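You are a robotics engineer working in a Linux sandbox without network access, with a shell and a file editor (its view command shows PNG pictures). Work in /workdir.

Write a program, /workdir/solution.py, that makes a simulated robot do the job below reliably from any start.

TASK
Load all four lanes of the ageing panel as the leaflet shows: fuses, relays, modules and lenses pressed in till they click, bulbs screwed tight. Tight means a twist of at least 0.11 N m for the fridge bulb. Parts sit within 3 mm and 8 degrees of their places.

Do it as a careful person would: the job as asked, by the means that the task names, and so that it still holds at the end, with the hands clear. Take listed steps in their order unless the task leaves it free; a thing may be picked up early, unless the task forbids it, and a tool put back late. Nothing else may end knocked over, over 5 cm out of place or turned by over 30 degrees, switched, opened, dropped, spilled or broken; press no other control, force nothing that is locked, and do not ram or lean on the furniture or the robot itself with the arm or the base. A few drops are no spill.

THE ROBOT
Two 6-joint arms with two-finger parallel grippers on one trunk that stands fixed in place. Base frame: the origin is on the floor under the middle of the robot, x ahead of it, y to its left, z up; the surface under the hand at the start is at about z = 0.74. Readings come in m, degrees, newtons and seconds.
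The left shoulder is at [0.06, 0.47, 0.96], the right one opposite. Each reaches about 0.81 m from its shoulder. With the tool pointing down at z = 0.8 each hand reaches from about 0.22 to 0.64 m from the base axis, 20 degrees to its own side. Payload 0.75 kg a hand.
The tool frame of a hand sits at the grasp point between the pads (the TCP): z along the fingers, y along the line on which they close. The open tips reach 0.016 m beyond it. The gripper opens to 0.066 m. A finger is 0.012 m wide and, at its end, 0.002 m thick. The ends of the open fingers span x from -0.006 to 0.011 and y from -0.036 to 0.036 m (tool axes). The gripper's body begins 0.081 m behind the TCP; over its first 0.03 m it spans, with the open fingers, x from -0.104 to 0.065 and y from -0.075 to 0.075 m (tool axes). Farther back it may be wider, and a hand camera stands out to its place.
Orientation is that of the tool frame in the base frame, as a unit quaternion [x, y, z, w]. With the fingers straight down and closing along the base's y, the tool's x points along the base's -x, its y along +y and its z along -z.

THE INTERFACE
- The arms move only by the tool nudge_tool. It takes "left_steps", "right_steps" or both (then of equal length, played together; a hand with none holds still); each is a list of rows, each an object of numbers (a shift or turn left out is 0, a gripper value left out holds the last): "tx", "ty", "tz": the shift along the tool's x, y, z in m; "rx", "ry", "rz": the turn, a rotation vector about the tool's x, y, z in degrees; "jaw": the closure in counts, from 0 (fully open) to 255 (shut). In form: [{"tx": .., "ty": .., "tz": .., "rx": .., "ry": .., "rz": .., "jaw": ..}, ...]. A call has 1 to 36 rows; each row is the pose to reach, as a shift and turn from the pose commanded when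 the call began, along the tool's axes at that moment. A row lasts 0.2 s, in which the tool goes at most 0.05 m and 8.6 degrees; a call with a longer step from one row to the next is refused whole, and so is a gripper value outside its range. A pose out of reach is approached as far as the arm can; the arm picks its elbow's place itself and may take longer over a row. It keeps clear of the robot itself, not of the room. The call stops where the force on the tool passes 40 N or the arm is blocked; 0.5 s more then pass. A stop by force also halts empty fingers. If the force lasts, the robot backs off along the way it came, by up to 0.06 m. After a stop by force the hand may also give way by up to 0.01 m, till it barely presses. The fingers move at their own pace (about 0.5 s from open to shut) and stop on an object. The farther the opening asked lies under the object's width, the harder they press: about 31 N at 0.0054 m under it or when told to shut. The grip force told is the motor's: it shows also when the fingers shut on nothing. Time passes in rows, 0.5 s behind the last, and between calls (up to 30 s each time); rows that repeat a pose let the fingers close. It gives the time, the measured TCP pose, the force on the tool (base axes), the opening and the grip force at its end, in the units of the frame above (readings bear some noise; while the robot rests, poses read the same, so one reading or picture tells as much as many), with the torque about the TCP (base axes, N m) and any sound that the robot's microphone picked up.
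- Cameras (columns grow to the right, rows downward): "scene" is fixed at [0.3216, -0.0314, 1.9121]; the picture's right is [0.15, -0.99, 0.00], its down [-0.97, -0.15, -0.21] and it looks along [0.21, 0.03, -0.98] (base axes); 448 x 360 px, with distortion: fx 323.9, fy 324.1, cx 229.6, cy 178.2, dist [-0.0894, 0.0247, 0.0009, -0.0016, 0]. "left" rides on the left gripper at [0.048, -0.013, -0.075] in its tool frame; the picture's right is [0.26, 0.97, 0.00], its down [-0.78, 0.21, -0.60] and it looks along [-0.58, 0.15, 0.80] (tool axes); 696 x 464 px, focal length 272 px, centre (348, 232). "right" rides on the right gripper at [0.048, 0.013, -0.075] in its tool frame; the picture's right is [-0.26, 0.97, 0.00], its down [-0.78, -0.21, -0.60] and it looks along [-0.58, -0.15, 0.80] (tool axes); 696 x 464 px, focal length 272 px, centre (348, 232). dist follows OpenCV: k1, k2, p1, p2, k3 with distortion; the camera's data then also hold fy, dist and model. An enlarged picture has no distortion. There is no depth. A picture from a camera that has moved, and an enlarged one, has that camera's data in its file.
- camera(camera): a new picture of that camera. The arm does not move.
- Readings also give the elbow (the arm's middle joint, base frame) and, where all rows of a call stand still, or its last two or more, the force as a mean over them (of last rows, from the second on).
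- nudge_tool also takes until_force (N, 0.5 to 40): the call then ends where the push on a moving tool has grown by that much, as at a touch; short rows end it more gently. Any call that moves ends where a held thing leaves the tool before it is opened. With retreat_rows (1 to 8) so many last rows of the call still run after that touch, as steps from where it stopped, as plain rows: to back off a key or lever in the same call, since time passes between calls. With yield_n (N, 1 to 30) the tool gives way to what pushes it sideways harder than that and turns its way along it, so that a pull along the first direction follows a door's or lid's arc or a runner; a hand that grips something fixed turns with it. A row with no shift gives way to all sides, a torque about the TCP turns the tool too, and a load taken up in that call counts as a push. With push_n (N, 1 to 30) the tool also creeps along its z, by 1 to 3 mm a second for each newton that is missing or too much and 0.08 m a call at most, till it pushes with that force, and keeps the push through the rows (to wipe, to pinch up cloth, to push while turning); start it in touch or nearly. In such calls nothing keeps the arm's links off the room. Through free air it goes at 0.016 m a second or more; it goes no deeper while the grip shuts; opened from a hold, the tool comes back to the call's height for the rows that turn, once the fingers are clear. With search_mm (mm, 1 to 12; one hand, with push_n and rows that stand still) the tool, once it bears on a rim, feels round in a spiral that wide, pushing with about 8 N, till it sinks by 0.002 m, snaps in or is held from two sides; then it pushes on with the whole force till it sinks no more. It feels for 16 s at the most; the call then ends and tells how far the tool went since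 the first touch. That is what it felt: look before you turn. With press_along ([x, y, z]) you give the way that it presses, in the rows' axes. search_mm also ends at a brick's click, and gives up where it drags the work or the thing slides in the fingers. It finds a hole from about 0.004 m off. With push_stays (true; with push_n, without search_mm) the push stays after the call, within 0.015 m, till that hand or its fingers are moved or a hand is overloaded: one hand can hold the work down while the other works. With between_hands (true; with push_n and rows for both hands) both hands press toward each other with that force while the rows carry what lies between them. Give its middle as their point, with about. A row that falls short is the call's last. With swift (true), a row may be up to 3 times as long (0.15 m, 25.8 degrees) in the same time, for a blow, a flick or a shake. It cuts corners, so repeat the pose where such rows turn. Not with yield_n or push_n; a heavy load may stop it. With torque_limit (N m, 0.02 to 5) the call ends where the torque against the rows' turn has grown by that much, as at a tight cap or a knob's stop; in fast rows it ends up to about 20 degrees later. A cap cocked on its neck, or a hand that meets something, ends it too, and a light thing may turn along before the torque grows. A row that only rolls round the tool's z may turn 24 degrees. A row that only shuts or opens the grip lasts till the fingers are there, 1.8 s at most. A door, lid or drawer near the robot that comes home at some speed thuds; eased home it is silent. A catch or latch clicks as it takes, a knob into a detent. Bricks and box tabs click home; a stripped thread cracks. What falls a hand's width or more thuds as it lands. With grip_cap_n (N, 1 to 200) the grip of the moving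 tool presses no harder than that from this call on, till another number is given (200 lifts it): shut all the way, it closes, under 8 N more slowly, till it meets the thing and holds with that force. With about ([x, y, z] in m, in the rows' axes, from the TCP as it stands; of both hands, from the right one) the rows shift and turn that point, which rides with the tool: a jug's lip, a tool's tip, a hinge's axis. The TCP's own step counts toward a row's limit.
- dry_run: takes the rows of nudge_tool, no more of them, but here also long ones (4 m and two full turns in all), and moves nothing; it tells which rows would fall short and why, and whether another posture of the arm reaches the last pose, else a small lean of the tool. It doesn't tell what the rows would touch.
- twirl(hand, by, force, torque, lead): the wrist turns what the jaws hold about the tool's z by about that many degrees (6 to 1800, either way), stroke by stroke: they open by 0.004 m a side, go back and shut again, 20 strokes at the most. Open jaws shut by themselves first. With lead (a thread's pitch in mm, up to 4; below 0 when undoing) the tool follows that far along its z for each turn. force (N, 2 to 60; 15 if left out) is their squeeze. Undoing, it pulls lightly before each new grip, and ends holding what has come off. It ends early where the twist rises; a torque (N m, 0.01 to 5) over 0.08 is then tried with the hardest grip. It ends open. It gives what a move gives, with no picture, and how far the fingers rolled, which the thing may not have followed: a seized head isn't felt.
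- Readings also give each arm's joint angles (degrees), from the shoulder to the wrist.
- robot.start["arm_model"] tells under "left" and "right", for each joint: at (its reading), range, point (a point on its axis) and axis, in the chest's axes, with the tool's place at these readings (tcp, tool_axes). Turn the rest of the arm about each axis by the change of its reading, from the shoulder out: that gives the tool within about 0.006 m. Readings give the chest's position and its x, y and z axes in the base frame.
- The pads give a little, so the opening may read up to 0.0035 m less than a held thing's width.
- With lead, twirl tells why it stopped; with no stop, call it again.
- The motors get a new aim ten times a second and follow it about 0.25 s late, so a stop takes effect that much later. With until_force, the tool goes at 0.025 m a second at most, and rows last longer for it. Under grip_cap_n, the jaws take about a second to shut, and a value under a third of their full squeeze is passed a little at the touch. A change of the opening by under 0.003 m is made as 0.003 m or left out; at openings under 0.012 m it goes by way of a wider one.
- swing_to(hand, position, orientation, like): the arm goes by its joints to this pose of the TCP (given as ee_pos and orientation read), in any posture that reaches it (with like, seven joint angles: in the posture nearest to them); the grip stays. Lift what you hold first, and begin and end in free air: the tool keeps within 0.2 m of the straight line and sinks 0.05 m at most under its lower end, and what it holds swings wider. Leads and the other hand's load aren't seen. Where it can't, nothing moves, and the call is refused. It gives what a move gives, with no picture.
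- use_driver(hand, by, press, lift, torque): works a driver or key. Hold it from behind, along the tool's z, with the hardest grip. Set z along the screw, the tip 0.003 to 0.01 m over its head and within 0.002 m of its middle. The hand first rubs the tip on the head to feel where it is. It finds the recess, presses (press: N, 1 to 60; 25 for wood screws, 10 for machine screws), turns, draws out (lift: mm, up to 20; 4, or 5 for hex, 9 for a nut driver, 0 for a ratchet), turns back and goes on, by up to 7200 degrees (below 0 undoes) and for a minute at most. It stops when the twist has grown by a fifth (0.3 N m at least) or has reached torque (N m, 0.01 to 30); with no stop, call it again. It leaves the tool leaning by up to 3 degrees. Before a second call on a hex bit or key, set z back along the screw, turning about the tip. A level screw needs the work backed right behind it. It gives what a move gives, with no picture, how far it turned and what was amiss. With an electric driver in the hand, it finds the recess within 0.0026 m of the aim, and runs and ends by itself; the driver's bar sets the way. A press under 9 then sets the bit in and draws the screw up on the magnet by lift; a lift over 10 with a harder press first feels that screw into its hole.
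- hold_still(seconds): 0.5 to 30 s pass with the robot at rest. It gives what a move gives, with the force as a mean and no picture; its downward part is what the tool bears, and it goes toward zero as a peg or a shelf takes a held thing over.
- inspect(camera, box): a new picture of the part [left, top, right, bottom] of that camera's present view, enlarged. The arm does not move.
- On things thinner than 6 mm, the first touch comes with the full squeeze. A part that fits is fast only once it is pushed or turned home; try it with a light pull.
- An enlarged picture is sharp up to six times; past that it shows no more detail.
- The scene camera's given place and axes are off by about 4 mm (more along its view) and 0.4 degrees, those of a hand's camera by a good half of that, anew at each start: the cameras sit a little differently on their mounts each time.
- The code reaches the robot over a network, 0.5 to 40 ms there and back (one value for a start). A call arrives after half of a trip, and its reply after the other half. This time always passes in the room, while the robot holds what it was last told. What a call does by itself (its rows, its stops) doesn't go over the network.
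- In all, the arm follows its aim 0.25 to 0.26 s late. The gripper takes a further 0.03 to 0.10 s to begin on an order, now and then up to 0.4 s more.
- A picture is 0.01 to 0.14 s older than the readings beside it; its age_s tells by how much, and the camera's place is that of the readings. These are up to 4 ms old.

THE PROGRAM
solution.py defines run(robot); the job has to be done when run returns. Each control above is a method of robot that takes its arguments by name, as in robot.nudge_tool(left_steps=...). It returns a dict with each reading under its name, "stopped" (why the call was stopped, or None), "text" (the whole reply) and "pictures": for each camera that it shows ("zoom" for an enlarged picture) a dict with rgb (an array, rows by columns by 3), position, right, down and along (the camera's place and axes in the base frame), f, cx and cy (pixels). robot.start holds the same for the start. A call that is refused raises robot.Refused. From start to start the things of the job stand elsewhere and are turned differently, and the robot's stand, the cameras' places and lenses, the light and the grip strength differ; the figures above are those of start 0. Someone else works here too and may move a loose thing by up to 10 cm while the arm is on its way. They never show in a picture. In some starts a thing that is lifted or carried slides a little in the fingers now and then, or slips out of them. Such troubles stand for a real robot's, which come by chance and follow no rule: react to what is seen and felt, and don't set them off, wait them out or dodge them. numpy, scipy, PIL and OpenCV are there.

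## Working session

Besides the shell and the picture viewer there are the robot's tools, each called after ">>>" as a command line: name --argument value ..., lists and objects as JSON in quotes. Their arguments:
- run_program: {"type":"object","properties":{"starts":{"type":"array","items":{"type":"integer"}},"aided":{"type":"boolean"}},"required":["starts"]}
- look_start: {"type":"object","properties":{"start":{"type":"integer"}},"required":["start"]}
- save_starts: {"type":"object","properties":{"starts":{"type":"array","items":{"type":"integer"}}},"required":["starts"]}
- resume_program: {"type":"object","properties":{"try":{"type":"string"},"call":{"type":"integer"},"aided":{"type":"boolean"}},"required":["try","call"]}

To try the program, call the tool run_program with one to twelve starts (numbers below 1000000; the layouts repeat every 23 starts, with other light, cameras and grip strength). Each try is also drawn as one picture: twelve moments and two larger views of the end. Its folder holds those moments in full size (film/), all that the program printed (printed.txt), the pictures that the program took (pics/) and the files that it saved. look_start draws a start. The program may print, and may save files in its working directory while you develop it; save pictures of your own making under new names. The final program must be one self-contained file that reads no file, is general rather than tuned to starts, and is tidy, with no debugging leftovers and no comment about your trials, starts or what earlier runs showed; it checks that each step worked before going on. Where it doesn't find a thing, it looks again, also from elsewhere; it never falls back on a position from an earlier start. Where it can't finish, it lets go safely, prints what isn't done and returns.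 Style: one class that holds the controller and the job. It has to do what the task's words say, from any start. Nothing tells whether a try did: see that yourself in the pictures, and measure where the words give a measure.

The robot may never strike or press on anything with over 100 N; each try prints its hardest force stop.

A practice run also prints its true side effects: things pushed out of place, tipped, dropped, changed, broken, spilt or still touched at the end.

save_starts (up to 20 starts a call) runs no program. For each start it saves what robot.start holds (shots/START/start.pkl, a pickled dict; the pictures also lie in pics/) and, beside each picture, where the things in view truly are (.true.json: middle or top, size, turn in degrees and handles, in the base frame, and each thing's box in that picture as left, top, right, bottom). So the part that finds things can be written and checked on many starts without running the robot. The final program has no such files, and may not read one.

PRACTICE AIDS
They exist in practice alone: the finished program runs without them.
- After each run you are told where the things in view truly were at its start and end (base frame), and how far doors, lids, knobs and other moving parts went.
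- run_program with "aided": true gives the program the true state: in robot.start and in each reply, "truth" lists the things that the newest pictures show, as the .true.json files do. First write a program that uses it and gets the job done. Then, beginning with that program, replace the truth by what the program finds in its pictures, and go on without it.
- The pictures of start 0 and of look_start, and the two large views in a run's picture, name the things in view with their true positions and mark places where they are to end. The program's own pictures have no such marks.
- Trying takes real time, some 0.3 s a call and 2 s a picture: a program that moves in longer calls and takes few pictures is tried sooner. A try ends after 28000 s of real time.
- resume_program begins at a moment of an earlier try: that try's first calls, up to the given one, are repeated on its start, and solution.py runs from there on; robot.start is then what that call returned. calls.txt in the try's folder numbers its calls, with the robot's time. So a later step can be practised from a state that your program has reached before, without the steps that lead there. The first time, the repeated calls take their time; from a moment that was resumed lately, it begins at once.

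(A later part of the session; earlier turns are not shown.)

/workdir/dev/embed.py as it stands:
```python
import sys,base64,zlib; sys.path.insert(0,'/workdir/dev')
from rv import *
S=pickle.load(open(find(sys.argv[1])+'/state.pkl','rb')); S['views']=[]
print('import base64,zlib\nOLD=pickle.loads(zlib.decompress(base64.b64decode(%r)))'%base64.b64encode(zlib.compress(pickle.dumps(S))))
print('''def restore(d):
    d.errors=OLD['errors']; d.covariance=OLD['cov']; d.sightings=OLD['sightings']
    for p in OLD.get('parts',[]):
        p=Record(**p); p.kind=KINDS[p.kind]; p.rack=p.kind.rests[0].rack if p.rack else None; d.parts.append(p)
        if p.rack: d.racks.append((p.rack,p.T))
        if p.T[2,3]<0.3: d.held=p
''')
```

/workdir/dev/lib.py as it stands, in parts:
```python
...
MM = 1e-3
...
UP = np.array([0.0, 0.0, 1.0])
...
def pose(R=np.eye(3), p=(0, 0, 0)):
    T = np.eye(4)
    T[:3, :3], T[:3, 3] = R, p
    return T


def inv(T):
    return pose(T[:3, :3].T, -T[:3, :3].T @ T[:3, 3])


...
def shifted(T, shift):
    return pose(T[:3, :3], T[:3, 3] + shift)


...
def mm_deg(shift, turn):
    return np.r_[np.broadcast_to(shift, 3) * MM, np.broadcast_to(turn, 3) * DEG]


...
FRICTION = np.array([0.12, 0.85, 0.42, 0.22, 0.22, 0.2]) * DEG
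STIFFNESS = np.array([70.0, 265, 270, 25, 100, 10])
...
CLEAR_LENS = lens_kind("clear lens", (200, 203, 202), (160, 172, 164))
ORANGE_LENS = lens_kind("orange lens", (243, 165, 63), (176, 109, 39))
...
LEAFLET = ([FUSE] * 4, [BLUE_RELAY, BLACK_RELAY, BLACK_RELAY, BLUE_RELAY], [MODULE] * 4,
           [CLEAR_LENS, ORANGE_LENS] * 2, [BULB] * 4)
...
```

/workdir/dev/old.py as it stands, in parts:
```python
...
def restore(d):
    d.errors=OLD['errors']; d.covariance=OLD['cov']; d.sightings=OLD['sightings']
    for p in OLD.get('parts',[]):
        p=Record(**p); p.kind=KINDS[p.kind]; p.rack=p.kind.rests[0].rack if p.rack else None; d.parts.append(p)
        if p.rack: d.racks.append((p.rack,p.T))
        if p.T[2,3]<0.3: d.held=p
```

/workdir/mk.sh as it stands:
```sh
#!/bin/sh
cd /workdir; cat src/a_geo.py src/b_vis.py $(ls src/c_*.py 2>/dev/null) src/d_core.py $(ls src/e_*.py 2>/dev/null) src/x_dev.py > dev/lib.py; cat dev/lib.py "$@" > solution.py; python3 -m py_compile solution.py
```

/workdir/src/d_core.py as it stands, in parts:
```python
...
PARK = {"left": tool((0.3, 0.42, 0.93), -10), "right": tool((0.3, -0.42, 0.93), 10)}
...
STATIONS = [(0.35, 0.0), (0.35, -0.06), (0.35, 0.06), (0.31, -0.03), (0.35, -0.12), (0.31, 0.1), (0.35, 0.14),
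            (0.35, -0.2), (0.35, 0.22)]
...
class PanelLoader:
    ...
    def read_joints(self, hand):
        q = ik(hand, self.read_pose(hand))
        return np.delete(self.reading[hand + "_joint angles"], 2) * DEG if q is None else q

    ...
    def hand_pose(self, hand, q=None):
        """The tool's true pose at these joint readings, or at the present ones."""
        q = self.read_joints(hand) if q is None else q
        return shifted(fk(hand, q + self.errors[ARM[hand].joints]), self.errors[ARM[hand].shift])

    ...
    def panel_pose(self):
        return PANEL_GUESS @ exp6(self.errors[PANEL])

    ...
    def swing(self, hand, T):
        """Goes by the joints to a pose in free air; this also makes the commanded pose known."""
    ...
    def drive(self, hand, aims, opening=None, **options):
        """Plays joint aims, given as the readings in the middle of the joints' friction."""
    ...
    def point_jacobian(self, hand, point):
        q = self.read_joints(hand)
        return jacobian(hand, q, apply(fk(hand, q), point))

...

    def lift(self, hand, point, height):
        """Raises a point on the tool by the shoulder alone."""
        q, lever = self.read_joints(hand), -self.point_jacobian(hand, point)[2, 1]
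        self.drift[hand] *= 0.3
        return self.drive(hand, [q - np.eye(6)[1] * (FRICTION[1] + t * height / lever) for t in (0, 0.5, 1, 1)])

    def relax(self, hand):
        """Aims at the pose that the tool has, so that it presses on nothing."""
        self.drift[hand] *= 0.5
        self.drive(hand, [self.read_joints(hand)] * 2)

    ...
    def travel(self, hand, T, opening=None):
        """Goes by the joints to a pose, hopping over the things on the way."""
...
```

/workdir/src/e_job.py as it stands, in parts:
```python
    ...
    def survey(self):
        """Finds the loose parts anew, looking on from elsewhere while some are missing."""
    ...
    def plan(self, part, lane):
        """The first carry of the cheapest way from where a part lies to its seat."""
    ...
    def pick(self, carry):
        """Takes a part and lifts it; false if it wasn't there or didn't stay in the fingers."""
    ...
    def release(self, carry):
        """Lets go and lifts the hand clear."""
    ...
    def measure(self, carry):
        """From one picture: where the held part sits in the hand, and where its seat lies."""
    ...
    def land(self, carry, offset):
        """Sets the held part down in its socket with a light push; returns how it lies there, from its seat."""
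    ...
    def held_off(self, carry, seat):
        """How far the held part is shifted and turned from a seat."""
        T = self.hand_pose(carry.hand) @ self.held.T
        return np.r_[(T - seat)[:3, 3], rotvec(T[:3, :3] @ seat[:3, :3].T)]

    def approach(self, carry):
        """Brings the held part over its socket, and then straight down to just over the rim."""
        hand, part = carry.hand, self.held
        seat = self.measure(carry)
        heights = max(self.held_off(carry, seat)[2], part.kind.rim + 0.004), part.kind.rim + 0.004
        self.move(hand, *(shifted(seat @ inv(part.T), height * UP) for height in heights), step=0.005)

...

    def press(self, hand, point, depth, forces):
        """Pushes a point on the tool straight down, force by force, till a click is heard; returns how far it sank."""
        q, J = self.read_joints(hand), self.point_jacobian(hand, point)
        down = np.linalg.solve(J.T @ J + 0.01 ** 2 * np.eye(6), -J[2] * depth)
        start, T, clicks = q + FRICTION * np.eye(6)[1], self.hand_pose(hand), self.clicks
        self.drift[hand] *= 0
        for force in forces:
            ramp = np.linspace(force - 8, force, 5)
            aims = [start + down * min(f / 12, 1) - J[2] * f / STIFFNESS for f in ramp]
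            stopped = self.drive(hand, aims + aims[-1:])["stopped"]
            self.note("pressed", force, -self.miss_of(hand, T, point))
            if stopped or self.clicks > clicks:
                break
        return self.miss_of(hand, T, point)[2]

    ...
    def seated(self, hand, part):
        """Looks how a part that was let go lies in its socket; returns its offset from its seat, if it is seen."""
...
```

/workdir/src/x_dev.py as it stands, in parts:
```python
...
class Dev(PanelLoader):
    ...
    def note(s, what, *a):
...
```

```bash
cd /workdir; for s in 0 1 2 3 4 5; do echo "--- $s"; python3 dev/brief.py 37:$s 0 999 300 | awk '/lens/{exit} !/^==/{print}' | sed 's/ f([^)]*)//; s/^ *#//' ; done | cut -c1-260
```

```text
--- 0
53 l c13.9 12/40>0 -90/40: [0.0 -0.8 6.7]
76 r c4.0 90/35>3 90/35: [0.1 0.6 5.8] SNAP p12:6.2 H(0.95|0.1 0.2 -0.1|1 -0 0)
97 l c13.8 12/40>0 -90/40: [0.1 -0.6 6.1]
119 r c3.9 89/40>2 90/40: [-0.1 -0.6 6.6] p12:2.6 p20:1.0 NOTE tilt -0.1 H(0.94|0.0 -0.9 4.5|-0 2 0) p12:0.9 SNAP p20:6.0 H(0.86|0.1 -0.5 -0.2|0 -0 0)
155 l c13.9 12/40>0 -90/40: [0.0 0.3 6.2]
175 r c4.0 90/40>1 90/40: [-0.1 0.0 6.3] SNAP p12:6.1 H(0.91|-0.1 -0.5 0.4|-1 -1 0)
200 l c3.9 12/35>0 -90/35: [-0.1 0.4 6.0] SNAP p12:6.5 H(0.90|0.1 0.3 -0.0|-1 1 -0)
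220 l c9.1 -112/20>None -60/20: f(0.98,0.81)
235 r c1.5 120/20>3 90/20: [0.1 0.6 6.5] p12:3.1 SNAP p20:3.3 H(0.98|0.1 -0.3 1.1|-5 -0 0)
259 r c2.3 57/25>2 90/25: [0.6 0.4 7.3] p12:4.0 SNAP p20:4.2 H(0.88|-0.6 -0.5 1.0|-1 3 1)
281 r c4.1 3/40>1 -0/40: h(0.93|-0,0,-0|-1,-6,-1) [0.4 0.1 6.2] p12:3.3 SNAP p20:3.9 H(0.90|1.3 -0.3 -0.7|3 -2 -1)
303 l c15.3 -116/15>None -90/15: f(0.97,0.78)
318 l c7.7 -0/50>0 -0/50: [0.8 0.0 7.2] p12:3.6 SNAP p20:3.5 H(0.98|-0.6 0.3 1.1|-2 3 0)
342 r c2.0 -31/10>3 -0/10: [0.3 0.6 4.6] SNAP p12:4.3 H(1.00|-0.8 -0.0 1.8|-0 1 -0)
363 r c2.0 -10/10>2 -0/10: [-0.5 -0.2 2.0] SNAP p12:1.6 H(0.97|-0.4 -0.0 1.2|-0 0 0)
386 r c2.7 2/10>1 -0/10: [-0.6 -0.2 1.9] p12:0.4 SNAP p20:2.0 H(0.99|-0.6 0.0 1.4|0 1 -0)
406 r c5.7 100/25>0 90/25: [-0.5 -0.3 3.5] SNAP p12:3.0 H(0.98|-0.2 -0.4 1.0|1 0 0)
--- 1
27 l c13.7 11/40>0 -91/40: [-0.1 -1.5 6.5]
65 r c3.5 89/35>3 89/35: [0.1 0.4 5.8] SNAP p12:6.7 H(0.91|0.1 -0.3 -0.2|0 1 0)
84 l c13.7 12/40>0 -91/40: [0.1 0.3 6.7]
107 r c3.5 89/35>2 89/35: [-0.1 0.4 6.2] SNAP p12:6.4 H(0.96|0.0 0.2 -0.1|0 -1 0)
126 l c13.7 12/40>0 -91/40: [-0.1 -0.1 6.4]
147 r c3.4 89/35>1 89/35: [-0.1 0.4 6.2] SNAP p12:6.7 H(0.92|-0.0 -0.5 0.0|0 -2 0)
166 l c4.5 10/35>0 -91/35: [-0.0 0.1 6.1] SNAP p12:6.2 H(0.87|0.1 0.1 -0.2|-1 0 -0)
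188 l c8.9 -72/15>None -90/15: f(0.95,0.78)
202 r c1.5 92/15>3 89/15: [0.1 -0.1 6.6] p12:3.5 SNAP p20:3.5 H(0.95|-0.1 -0.3 0.5|-2 -0 1)
224 r c2.0 91/25>2 89/25: [0.3 0.3 6.9] p12:3.5 SNAP p20:3.6 H(0.89|-0.7 -0.4 1.2|-3 3 0)
246 l c10.6 -71/15>None -90/15: f(0.86,0.74)
263 r c3.1 0/35>1 -1/35: [0.7 -0.1 7.3] p12:4.1 SNAP p20:3.0 H(0.87|-0.2 0.1 1.2|6 3 -1) p12:1.0 p20:1.5 p27:1.9 p33:2.0 H(0.94|-0.6 0.8 0.6|2 -6 -0) p12:0.8 p20:1.1 p27:1.3 p33:1.8 H(0.95|0.9 0.4 -1.0|2 -3 1)
316 l c10.7 -3/50>0 -1/50: [0.7 0.1 7.5] p12:3.7 SNAP p20:2.8 H(0.95|1.8 1.3 0.4|-2 -1 0)
340 r c2.1 36/5>3 -1/5: [-0.4 -0.4 1.9] p12:0.6 SNAP p20:1.2 H(0.96|0.1 -0.1 0.6|-0 -0 0)
362 r c2.0 -3/10>2 -1/10: [-0.5 -0.3 2.5] p12:1.2 SNAP p20:1.0 H(0.98|-0.5 -0.1 1.3|-1 0 -0)
382 r c2.7 -5/5>1 -1/5: [-0.2 -0.3 1.6] p12:0.5 SNAP p20:1.0 H(0.96|0.2 -0.1 0.3|-0 -1 -0)
406 r c4.2 33/25>0 -1/25: [-0.2 0.5 2.9] p12:1.8 SNAP p20:1.1 H(0.96|-0.3 0.1 0.8|-0 -0 -1)
--- 2
59 l c14.5 4/40>0 -90/40: [0.0 0.6 6.0]
75 r c4.9 90/40>3 90/40: [0.1 1.0 5.6] [0.1 1.1 5.3] [0.1 -0.3 6.0] p12:3.4 p20:1.5 NOTE tilt -5.4 [0.1 1.1 5.9] p12:2.0 p20:2.8 NOTE tilt -3.3 [0.1 0.8 5.9] [0.1 2.3 5.6] p12:4.4 p20:0.3 NOTE tilt -2.3 [0.1 2.6 5.8] p12:5.0 p20:0.4 h(0.90|0,1,0|5,0,0) NOTE ti
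177 l c14.5 4/40>0 -90/40: [0.1 -0.1 6.3]
195 r c4.8 90/40>2 90/40: h(0.95|-0,-1,3|-0,-0,0) [-0.1 1.4 6.1] [-0.1 0.7 6.2] SNAP p12:6.6 H(0.93|-0.0 0.4 0.0|0 -1 0)
221 l c14.8 4/40>0 -90/40: [0.0 -1.2 6.3]
244 r c5.0 90/40>1 90/40: [-0.2 0.1 6.5] SNAP p12:6.6 H(0.90|-0.1 -0.4 0.3|0 0 0)
264 l c4.9 4/35>0 -90/35: [-0.0 -1.4 6.3] [0.0 -0.5 5.9] SNAP p12:6.3 H(0.90|0.0 0.3 0.0|-0 -1 -0)
293 l c9.1 -103/15>None -90/15: f(0.98,0.83)
307 r c1.6 89/20>3 90/20: [-0.1 0.2 6.8] p12:3.4 SNAP p20:3.5 H(0.99|-0.7 -0.7 1.3|-1 2 1)
332 r c6.0 21/45>2 0/45: [1.0 0.1 6.7] p12:5.4 SNAP p20:1.5 H(0.99|0.7 0.4 -0.6|3 -0 2)
354 l c11.0 -87/15>None -90/15: f(0.91,0.75)
369 r c3.5 1/35>1 0/35: [-1.2 0.5 7.7] [-1.5 1.1 8.2] [3.3 0.7 8.5] [-1.1 1.0 8.0] [-0.4 0.8 6.9] p12:4.2 SNAP p20:3.0 H(0.97|0.2 0.7 -0.1|2 -6 -0)
425 l c11.4 5/45>0 0/45: [0.8 -0.1 7.8] p12:3.9 p20:2.6 H(0.98|0.7 0.8 1.5|-2 1 1) SNAP p12:0.6 H(0.97|-1.8 -0.3 2.0|-2 1 2)
458 r c2.0 -18/10>3 0/10: [1.5 0.9 5.3] [-0.0 -0.1 1.9] p12:0.3 SNAP p20:0.9 H(0.98|-0.0 -0.2 0.6|-0 -0 -0)
486 r c2.0 -20/10>2 0/10: [0.3 -0.0 1.6] p12:0.3 SNAP p20:1.2 H(0.99|-0.1 -0.1 0.7|-0 -0 -0)
507 r c2.2 -12/15>1 0/15: [-0.3 -0.4 1.8] SNAP p12:1.3 H(1.00|-0.2 -0.0 0.7|-0 -0 0)
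526 r c4.3 -34/30>0 0/30: [0.3 0.7 4.2] SNAP p12:3.7 H(0.99|-0.4 0.1 0.9|-0 -0 -1)
--- 3
27 l c13.8 7/40>0 -90/40: [0.0 -0.4 5.9]
67 r c3.7 90/35>3 90/35: [0.1 -0.3 5.8] p12:2.0 p20:2.5 NOTE tilt -5.2 [0.1 0.5 5.8] SNAP p12:6.0 H(0.93|0.1 -0.5 0.1|-0 0 0)
98 l c13.7 7/40>0 -90/40: [-0.0 -0.1 6.3]
119 r c3.6 90/35>2 90/35: [0.0 1.5 6.2] [-0.0 -0.2 6.2] SNAP p12:6.2 H(0.93|0.0 -0.6 -0.1|0 -2 0)
147 l c13.7 7/40>0 -90/40: [0.1 -1.3 6.2]
167 r c3.7 90/35>1 90/35: [-0.1 0.6 6.3] SNAP p12:6.7 H(0.91|-0.0 -0.4 -0.1|1 -3 0)
187 l c4.3 7/35>0 -90/35: [0.1 -0.5 6.2] SNAP p12:6.2 H(0.91|0.0 -0.2 -0.1|-1 -1 -0)
209 l c9.0 -61/15>None -90/15: f(0.97,0.84)
224 r c1.5 90/15>3 90/15: [-1.9 0.2 8.3] [0.1 -0.1 7.2] p12:3.7 SNAP p20:3.2 H(0.97|-0.7 -0.8 1.9|-3 2 1)
252 r c2.3 92/30>2 90/30: [0.2 0.7 6.5] p12:3.6 p20:2.4 H(0.78|-1.5 -1.9 5.6|-2 -1 2) SNAP p12:3.4 H(0.95|-0.5 -0.3 -0.1|2 3 1)
285 r c6.6 88/50>1 90/50: h(0.98|0,2,-1|-7,1,-1) [-0.1 0.1 6.8] p12:3.6 p20:2.0 H(0.90|-0.4 -0.1 3.3|5 -3 1) p12:2.5 p20:3.6 p27:3.9 FSTOP p33:2.8 H(0.96|0.9 -0.3 1.5|9 1 -0) SNAP p12:3.6 H(0.88|0.2 1.1 -0.1|3 -1 1)
328 l c10.4 12/50>0 -0/50: [0.7 0.3 7.3] p12:3.8 SNAP p20:3.3 H(0.96|1.3 0.9 0.4|-3 0 0)
350 r c2.0 17/10>3 -0/10: [-0.2 -0.2 1.8] p12:0.6 SNAP p20:1.6 H(0.95|-0.5 -0.1 1.3|-0 0 -0)
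376 r c2.0 -2/10>2 -0/10: [-0.6 1.6 5.5] [-0.1 -0.1 1.6] SNAP p12:1.1 H(0.98|-0.5 -0.1 1.3|-0 0 -0)
408 r c2.1 24/15>1 -0/15: [-0.1 1.9 5.3] [-1.3 0.2 4.1] [-0.3 -0.3 1.8] SNAP p12:1.6 H(0.97|-0.3 -0.1 0.8|-0 -0 -0)
449 r c5.6 30/25>0 -0/25: [-0.6 -0.2 1.9] SNAP p12:1.6 H(1.00|-0.3 0.1 0.8|-0 -0 -0)
--- 4
27 l c13.8 -10/40>0 -90/40: [0.0 1.1 6.4]
68 r c4.2 90/40>3 90/40: [0.1 -0.5 5.2] p12:3.3 p20:0.5 NOTE tilt -5.6 [0.1 0.3 5.7] p12:4.1 p20:0.4 NOTE tilt -4.8 [0.1 0.1 5.7] [0.1 1.5 5.0] SNAP p12:4.5 H(0.90|0.1 0.6 0.4|-1 -0 0)
125 l c14.4 -9/35>0 -90/35: [-0.0 0.4 6.2]
145 r c4.1 90/40>2 90/40: [-0.1 0.2 6.4] SNAP p12:6.5 H(0.92|-0.1 -0.8 0.4|-0 1 0)
165 l c15.5 -9/30>0 -90/30: [0.0 -0.4 6.3]
186 r c3.9 90/41>1 90/40: [-0.2 -1.2 6.3] [-0.2 -0.6 6.5] SNAP p12:6.5 H(0.86|-0.1 -0.6 0.0|0 -0 0)
214 l c6.2 -9/30>0 -90/30: [0.1 -1.0 5.8] [-0.0 0.4 6.0] SNAP p12:6.1 H(0.95|0.1 0.2 -0.2|-1 2 -0)
241 r c4.0 79/40>3 90/40: [0.1 1.1 7.5] [0.1 1.5 6.0] p12:2.4 SNAP p20:5.2 H(0.95|-1.0 0.4 0.0|1 0 1)
271 r c3.1 61/35>2 90/35: [0.1 0.7 6.7] p12:3.7 p20:2.9 H(0.98|-1.0 -1.1 2.0|-1 1 0) SNAP p12:1.8 H(0.93|-0.8 -1.3 1.3|7 1 -1) p12:1.1 p20:1.1 p27:1.4 FSTOP p33:1.0 H(0.94|0.3 0.7 -0.8|1 -0 0)
316 l c10.7 -74/15>None -90/15: f(0.89,0.73)
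333 r c3.3 1/35>1 0/35: [1.3 -0.0 5.8] p12:2.6 SNAP p20:4.1 H(0.95|1.6 -0.0 -1.0|3 -1 1)
357 l c14.8 -119/10>None -90/10: f(0.97,0.84)
375 l c7.3 1/50>0 0/50: [0.3 0.3 7.2] p12:3.1 SNAP p20:3.9 H(0.97|0.7 1.1 0.6|-4 -1 2)
396 r c2.0 28/10>3 0/10: [1.1 0.4 4.8] SNAP p12:5.0 H(0.98|-0.1 -0.1 0.7|-0 -0 0)
421 r c2.0 13/10>2 0/10: [-0.4 -0.1 1.8] SNAP p12:1.7 H(0.97|-0.0 -0.1 0.6|-0 -0 -0)
442 r c2.3 31/10>1 0/10: [-0.2 -0.2 1.6] SNAP p12:1.5 H(0.99|-0.0 -0.0 0.5|-0 -0 0)
464 r c4.7 61/25>0 90/25: [-0.6 -0.6 2.1] SNAP p12:1.8 H(0.99|-0.2 -0.3 0.8|1 0 0)
--- 5
46 l c13.8 -3/40>0 -90/40: [0.1 0.1 6.5]
65 r c4.1 90/41>3 90/40: [0.1 -0.9 5.9] [0.1 1.1 5.9] [0.1 -0.1 6.2] SNAP p12:6.5 H(0.92|0.2 -0.3 -0.2|0 1 0)
103 l c13.8 -3/40>0 -90/40: [-0.1 -0.3 6.5]
126 r c4.2 90/40>2 90/40: [-0.1 -0.1 6.3] SNAP p12:6.7 H(0.90|0.0 -0.2 -0.3|0 -1 0)
145 l c14.5 -3/40>0 -90/40: [0.0 -0.3 6.5]
166 r c4.0 90/40>1 90/40: [-0.1 0.3 6.3] SNAP p12:5.8 H(0.93|-0.1 -0.6 0.8|-1 1 0)
187 l c5.3 -3/30>0 -90/30: [0.0 -0.1 6.5] SNAP p12:7.1 H(0.94|0.1 0.1 -0.2|-1 -0 -0)
208 l c9.0 -96/15>None -90/15: f(0.99,0.78)
223 r c1.6 90/20>3 90/20: [0.1 0.3 6.3] p12:3.3 SNAP p20:3.1 H(0.96|-0.1 -0.2 0.8|-5 -0 1)
244 r c3.9 82/40>2 90/40: [0.4 -0.4 7.2] p12:3.6 SNAP p20:4.6 H(0.97|0.2 1.2 -1.0|1 -1 1)
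269 r c5.0 71/40>1 90/40: [0.2 -0.2 8.1] p12:3.7 p20:3.5 H(0.90|-1.0 -0.8 1.6|1 1 1) SNAP p12:1.3 H(0.92|-1.0 -1.8 2.4|4 1 1) p12:0.7 p20:0.8 p27:1.4 p33:1.4 H(0.91|-0.8 -1.6 1.4|1 2 1)
318 l c11.7 -7/45>0 0/45: h(0.94|-1,-0,-0|1,-4,0) [-0.7 0.0 7.7] p12:4.2 SNAP p20:3.3 H(0.91|1.1 1.5 0.4|-3 -0 1)
339 r c2.0 36/10>3 0/10: [-0.0 0.1 1.9] p12:0.4 SNAP p20:1.7 H(0.99|-0.5 -0.1 1.3|-0 0 -0)
361 r c2.0 -25/10>2 0/10: [-0.5 -0.2 1.8] p12:0.4 SNAP p20:2.0 H(0.99|-0.6 -0.0 1.3|-1 0 -0)
382 r c2.1 35/15>1 0/15: [-0.6 -0.3 2.7] SNAP p12:2.4 H(0.99|-0.6 0.1 1.2|-0 0 -0)
401 r c4.0 36/30>0 0/30: [-0.8 -0.1 2.8] SNAP p12:2.0 H(0.99|-0.5 0.2 0.9|-0 -0 -0)
```

```bash
cd /workdir; grep -n "passed its limit" runs/037_start*/dev.txt | sed 's/.*start//' | cut -c1-260 | head -12; ls runs/037_start2; sed -n '/#59[0-9] /p' runs/037_start2/dev.txt | cut -c1-400
```

```text
0/dev.txt:733:   #477 nu r 6  t 709.0 p 468.9 -199.2 807.5 F 0 0 0 M 0.09 -0.06 0.03 w 5.2 0.2 stops so far: 1, the hardest at 43 N / stopped in row 6 (right hand): the force on the tool passed its limit at 43 N (the readings are from after the stop); the comm
0/dev.txt:754:   #490 nu r 6  t 724.9 p 470.2 -197.3 808.2 F 0 0 0 M 0.08 -0.07 0.1 w 4.3 0.1 stops so far: 2, the hardest at 43 N / stopped in row 5 (right hand): the force on the tool passed its limit at 41 N (the readings are from after the stop); the comma
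0/dev.txt:835:   #537 nu r 6  t 779.8 p 471.9 -131.5 807.1 F -2 -2 2 M 0.15 -0.09 -0.01 w 5.2 0.0 stops so far: 3, the hardest at 43 N / stopped in row 5 (right hand): the force on the tool passed its limit at 42 N (the readings are from after the stop); the c
0/dev.txt:852:   #548 nu r 6  t 793.9 p 473.0 -129.4 807.2 F -3 -4 1 M 0.19 -0.09 0.04 w 4.6 0.6 stops so far: 4, the hardest at 43 N / stopped in row 5 (right hand): the force on the tool passed its limit at 42 N (the readings are from after the stop); the co
0/dev.txt:929:   #593 nu r 6  t 851.5 p 473.0 -58.2 811.4 F -1 -1 2 M -0.01 -0.03 0.09 w 5.2 0.3 stops so far: 5, the hardest at 44 N / stopped in row 6 (right hand): the force on the tool passed its limit at 44 N (the readings are from after the stop); the co
0/dev.txt:946:   #604 nu r 6  t 865.8 p 470.9 -59.8 808.9 F 1 0 0 M -0.01 -0.03 0.02 w 4.3 0.0 stops so far: 6, the hardest at 44 N / stopped in row 6 (right hand): the force on the tool passed its limit at 44 N (the readings are from after the stop); the comm
0/dev.txt:1047:   #662 nu r 6  t 936.1 p 466.8 9.8 807.2 F -3 -3 3 M 0.02 -0.16 -0.02 w 4.9 0.5 stops so far: 7, the hardest at 44 N / stopped in row 6 (right hand): the force on the tool passed its limit at 44 N (the readings are from after the stop); the com
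0/dev.txt:1066:   #674 nu r 6  t 951.9 p 465.5 10.4 807.3 F -3 -4 4 M 0.01 -0.14 -0.04 w 3.5 0.2 stops so far: 8, the hardest at 44 N / stopped in row 6 (right hand): the force on the tool passed its limit at 44 N (the readings are from after the stop); the co
1/dev.txt:778:   #502 nu r 6  t 745.7 p 471.1 -129.8 808.2 F 2 1 0 M -0.13 0.07 0.03 w 4.3 0.1 stops so far: 1, the hardest at 41 N / stopped in row 6 (right hand): the force on the tool passed its limit at 41 N (the readings are from after the stop); the comm
1/dev.txt:928:   #588 nu r 6  t 848.8 p 465.4 12.5 814.4 F -2 -2 3 M 0.0 -0.05 0.0 w 5.0 0.2 stops so far: 2, the hardest at 47 N / stopped in row 5 (right hand): the force on the tool passed its limit at 47 N (the readings are from after the stop); the comman
1/dev.txt:951:   #602 nu r 6  t 864.6 p 465.5 12.5 813.3 F -3 -4 2 M -0.09 -0.03 0.01 w 4.3 0.1 stops so far: 3, the hardest at 52 N / stopped in row 6 (right hand): the force on the tool passed its limit at 52 N (the readings are from after the stop); the com
2/dev.txt:928:   #586 nu r 6  t 827.8 p 472.7 -207.3 805.2 F -1 -1 2 M 0.17 0.02 0.09 w 5.4 0.1 stops so far: 1, the hardest at 46 N / stopped in row 6 (right hand): the force on the tool passed its limit at 46 N (the readings are from after the stop); the com
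calls.txt
dev.txt
film
film.png
pics
printed.txt
solution.py
state.pkl
   #591 nu r 1  t 832.5 p 474.8 -216.1 825.7 F 4 4 -4 M 0.13 -0.06 0.12 w 4.8 0.0 stops so far: 1, the hardest at 46 N
   #592 nu r 5  t 834.1 p 474.5 -215.6 807.9 F 0 2 2 M -0.11 0.06 -0.12 w 4.8 0.1 stops so far: 1, the hardest at 46 N
   #593 nu r 2  t 835.0 p 476.4 -214.4 806.8 F 0 0 3 M -0.18 0.03 -0.06 w 4.8 0.0 stops so far: 1, the hardest at 46 N
   #594 nu r 5  t 836.5 p 476.7 -214.1 805.3 F -7 -4 10 M 0.1 0.04 0.11 w 4.5 0.0 stops so far: 1, the hardest at 46 N
   #595 nu r 6  t 838.2 p 477.0 -214.2 805.0 F -9 -5 29 M -0.23 0.08 0.01 w 4.5 0.1 stops so far: 1, the hardest at 46 N
   #596 nu r 6  t 840.0 p 477.1 -214.3 805.0 F -7 -5 34 M -0.15 0.07 0.07 w 4.5 0.0 stops so far: 1, the hardest at 46 N
   #597 nu r 6  t 841.4 p 475.8 -208.8 810.2 F 0 0 2 M -0.01 0.06 -0.08 w 4.8 0.1 stops so far: 2, the hardest at 255 N / stopped in row 5 (right hand): the force on the tool passed its limit at 255 N (the readings are from after the stop); the commanded pose is now the measured one
   #598 nu r 2  t 842.4 p 478.6 -213.7 809.3 F -1 0 2 M -0.07 0.02 -0.07 w 4.8 0.0 stops so far: 2, the hardest at 255 N
   #599 nu r 4  t 843.7 p 474.9 -221.5 817.8 F 4 4 -4 M 0.15 -0.05 0.06 w 4.8 0.1 stops so far: 2, the hardest at 255 N
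```

```bash
cd /workdir; grep -n "===== orange lens 3" -B3 runs/037_start3/dev.txt | cut -c1-200; sed -n 474,479p runs/037_start3/calls.txt | cut -c1-200
python3 - <<'E'
import re
s=open('src/d_core.py').read()
s=s.replace('''    def lift(self, hand, point, height):
        """Raises a point on the tool by the shoulder alone."""
        q, lever = self.read_joints(hand), -self.point_jacobian(hand, point)[2, 1]
        self.drift[hand] *= 0.3
        return self.drive(hand, [q - np.eye(6)[1] * (FRICTION[1] + t * height / lever) for t in (0, 0.5, 1, 1)])
''','''    def lift(self, hand, point, height, twist=0.0):
        """Raises a point on the tool by the shoulder alone, with so much torque about the vertical."""
        J = self.point_jacobian(hand, point)
        q = self.read_joints(hand) + J[5] * twist / STIFFNESS
        self.drift[hand] *= 0.3
        return self.drive(hand, [q - np.eye(6)[1] * (FRICTION[1] - t * height / J[2, 1]) for t in (0, 0.5, 1, 1)])
''')
open('src/d_core.py','w').write(s)
s=open('src/e_job.py').read()
s=s.replace('''    def press(self, hand, point, depth, forces):''','''    def press(self, hand, point, depth, forces, twist=0.0):''')
s=s.replace('''start, T, clicks = q + FRICTION * np.eye(6)[1], self.hand_pose(hand), self.clicks''','''start, T, clicks = q + FRICTION * np.eye(6)[1] + J[5] * twist / STIFFNESS, self.hand_pose(hand), self.clicks''')
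open('src/e_job.py','w').write(s)
E
python3 dev/embed.py 37:3 > dev/old.py
cat > dev/x1.py <<'E'
def fresh(d, kinds):
    restore(d); d.held=None
    d.robot.start = dict(d.robot.start); d.robot.start['pictures'] = d.robot.camera(camera='scene')['pictures']
    d.parts=[p for p in d.parts if p.kind not in kinds]
    d.swing('right', shifted(d.hand_pose('right'), 0.03*UP)); d.swing('left', PARK['left']); d.parked.add('left')
    d.survey()
def go(d):
    fresh(d, (CLEAR_LENS, ORANGE_LENS))
    for lane in (3,2,1,0):
        kind=LEAFLET[3][lane]; d.note('=====',kind.name,lane)
        loose=[p for p in d.parts if p.kind is kind and not p.home]
        loose.sort(key=lambda part: (part.socket is None, np.linalg.norm(part.T[:2, 3] - STATIONS[0])))
        carry=d.plan(loose[0],lane); d.note('plan',carry)
        assert d.pick(carry)
        hand,part=carry.hand,carry.part
        seat = d.panel_pose() @ pose(carry.to[:3, :3], d.seat(kind, carry.socket)[:3, 3])
        d.travel(hand, shifted(seat @ inv(part.T), (kind.rim + 0.016) * UP))
        clicks=d.clicks
        def show(t):
            global SEAT
            SEAT=d.measure(carry); off=d.held_off(carry,SEAT); d.note('off',off,t); return off
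        for k in range(8):
            if (np.abs(d.held_off(carry, seat)) > mm_deg((4, 4, kind.rim / MM + 8), 2.5)).any(): d.approach(carry)
            off=d.land(carry,np.array([-0.2*MM,0])); d.note('off',off,'land')
            if off[2]<kind.rim-1.3*MM:
                for tw in (0.25,-0.25):
                    p=part.T[:3,3]
                    for _ in range(2):
                        d.drive(hand,[d.read_joints(hand)+d.point_jacobian(hand,p)[5]*tw/STIFFNESS]*2)
                        off=show('twisted')
                    for _ in range(4):
                        if off[2]>2.7*MM: break
                        d.lift(hand,p,3.3*MM-off[2],tw); off=show('lifted')
                    d.press(hand,p,off[2],(12,20),tw); off=show('pressed')
                    if d.clicks>clicks: break
            if d.clicks>clicks: break
            d.relax(hand)
            d.lift(hand, part.T[:3, 3], max(kind.rim - d.held_off(carry, seat)[2], 0) + 0.004)
        d.release(carry); part.socket=lane; part.home=True; d.seated(hand,part)
E
./mk.sh dev/old.py dev/x1.py
```

```text
747-   #476 nu r 4  t 670.9 p 462.6 1.6 805.7 F 2 1 -5 M 0.09 -0.16 0.07 w 36.9 0.1 stops so far: 1, the hardest at 48 N
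748-   sight 477 panel ('0.74 621', array([ 0.12,  0.26, -0.03, -0.01,  0.02, -0.05]))
749-   home module 1.00 0.96 [-0.34  0.06  0.82 -0.21 -0.14 -0.34] at [466.8   1.4 771.9] [([0.469, 0.005, 0.771], -90.0, 0)]
750:   ===== orange lens 3
474 668.6 s nudge_tool
475 669.6 s nudge_tool
476 670.9 s nudge_tool
477 670.9 s camera
478 676.2 s nudge_tool
479 676.3 s camera
```

>>> resume_program --try "037_start3" --call 477 --aided true

```text
start 3: the program ran to its end; ended at 1352 s after 694 calls; force stops 1, the hardest at 48 N; side effects: none; picture: runs/038_start3/film.png
truly, at the start (base frame, m): banded fuse middle [0.543, 0.304, 0.753], turned 7.0 degrees; banded fuse middle [0.55, 0.247, 0.753], turned 7.0 degrees; banded fuse middle [0.557, 0.191, 0.753], turned 7.0 degrees; banded fuse middle [0.564, 0.131, 0.753], turned 7.0 degrees; blue relay middle [0.398, 0.282, 0.758], turned -78.0 degrees; black relay middle [0.372, 0.081, 0.758], turned -88.0 degrees; black relay middle [0.468, 0.095, 0.758], turned -92.0 degrees; blue relay middle [0.486, 0.158, 0.758], turned -60.0 degrees; chip module middle [0.506, -0.333, 0.746], turned -73.0 degrees; chip module middle [0.435, -0.415, 0.746], turned -92.0 degrees; chip module middle [0.512, -0.42, 0.746], turned -66.0 degrees; chip module middle [0.391, -0.471, 0.746], turned -60.0 degrees; clear lens middle [0.596, -0.341, 0.751], turned -86.0 degrees; orange lens middle [0.683, -0.355, 0.751], turned -71.0 degrees; clear lens middle [0.657, -0.43, 0.751], turned -79.0 degrees; orange lens middle [0.576, -0.488, 0.751], turned -61.0 degrees
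truly, at the end (base frame, m): banded fuse middle [0.521, 0.005, 0.775], turned -90.0 degrees; banded fuse middle [0.521, -0.066, 0.775], turned -90.0 degrees; banded fuse middle [0.521, -0.136, 0.775], turned -90.0 degrees; banded fuse middle [0.521, -0.206, 0.775], turned -90.0 degrees; blue relay middle [0.563, 0.006, 0.783], turned -89.0 degrees; black relay middle [0.563, -0.135, 0.782], turned -89.0 degrees; black relay middle [0.563, -0.065, 0.782], turned -90.0 degrees; blue relay middle [0.563, -0.205, 0.783], turned -88.0 degrees; chip module middle [0.469, -0.135, 0.771], turned -90.0 degrees; chip module middle [0.469, 0.005, 0.771], turned -90.0 degrees; clear lens middle [0.469, -0.135, 0.775], turned -91.0 degrees; orange lens middle [0.469, -0.205, 0.775], turned -90.0 degrees; clear lens middle [0.471, 0.005, 0.778], turned -89.0 degrees; orange lens middle [0.471, -0.065, 0.778], turned -90.0 degrees; fridge bulb middle [0.632, 0.352, 0.776], turned -78.0 degrees; fridge bulb middle [0.644, 0.295, 0.776], turned -78.0 degrees
```

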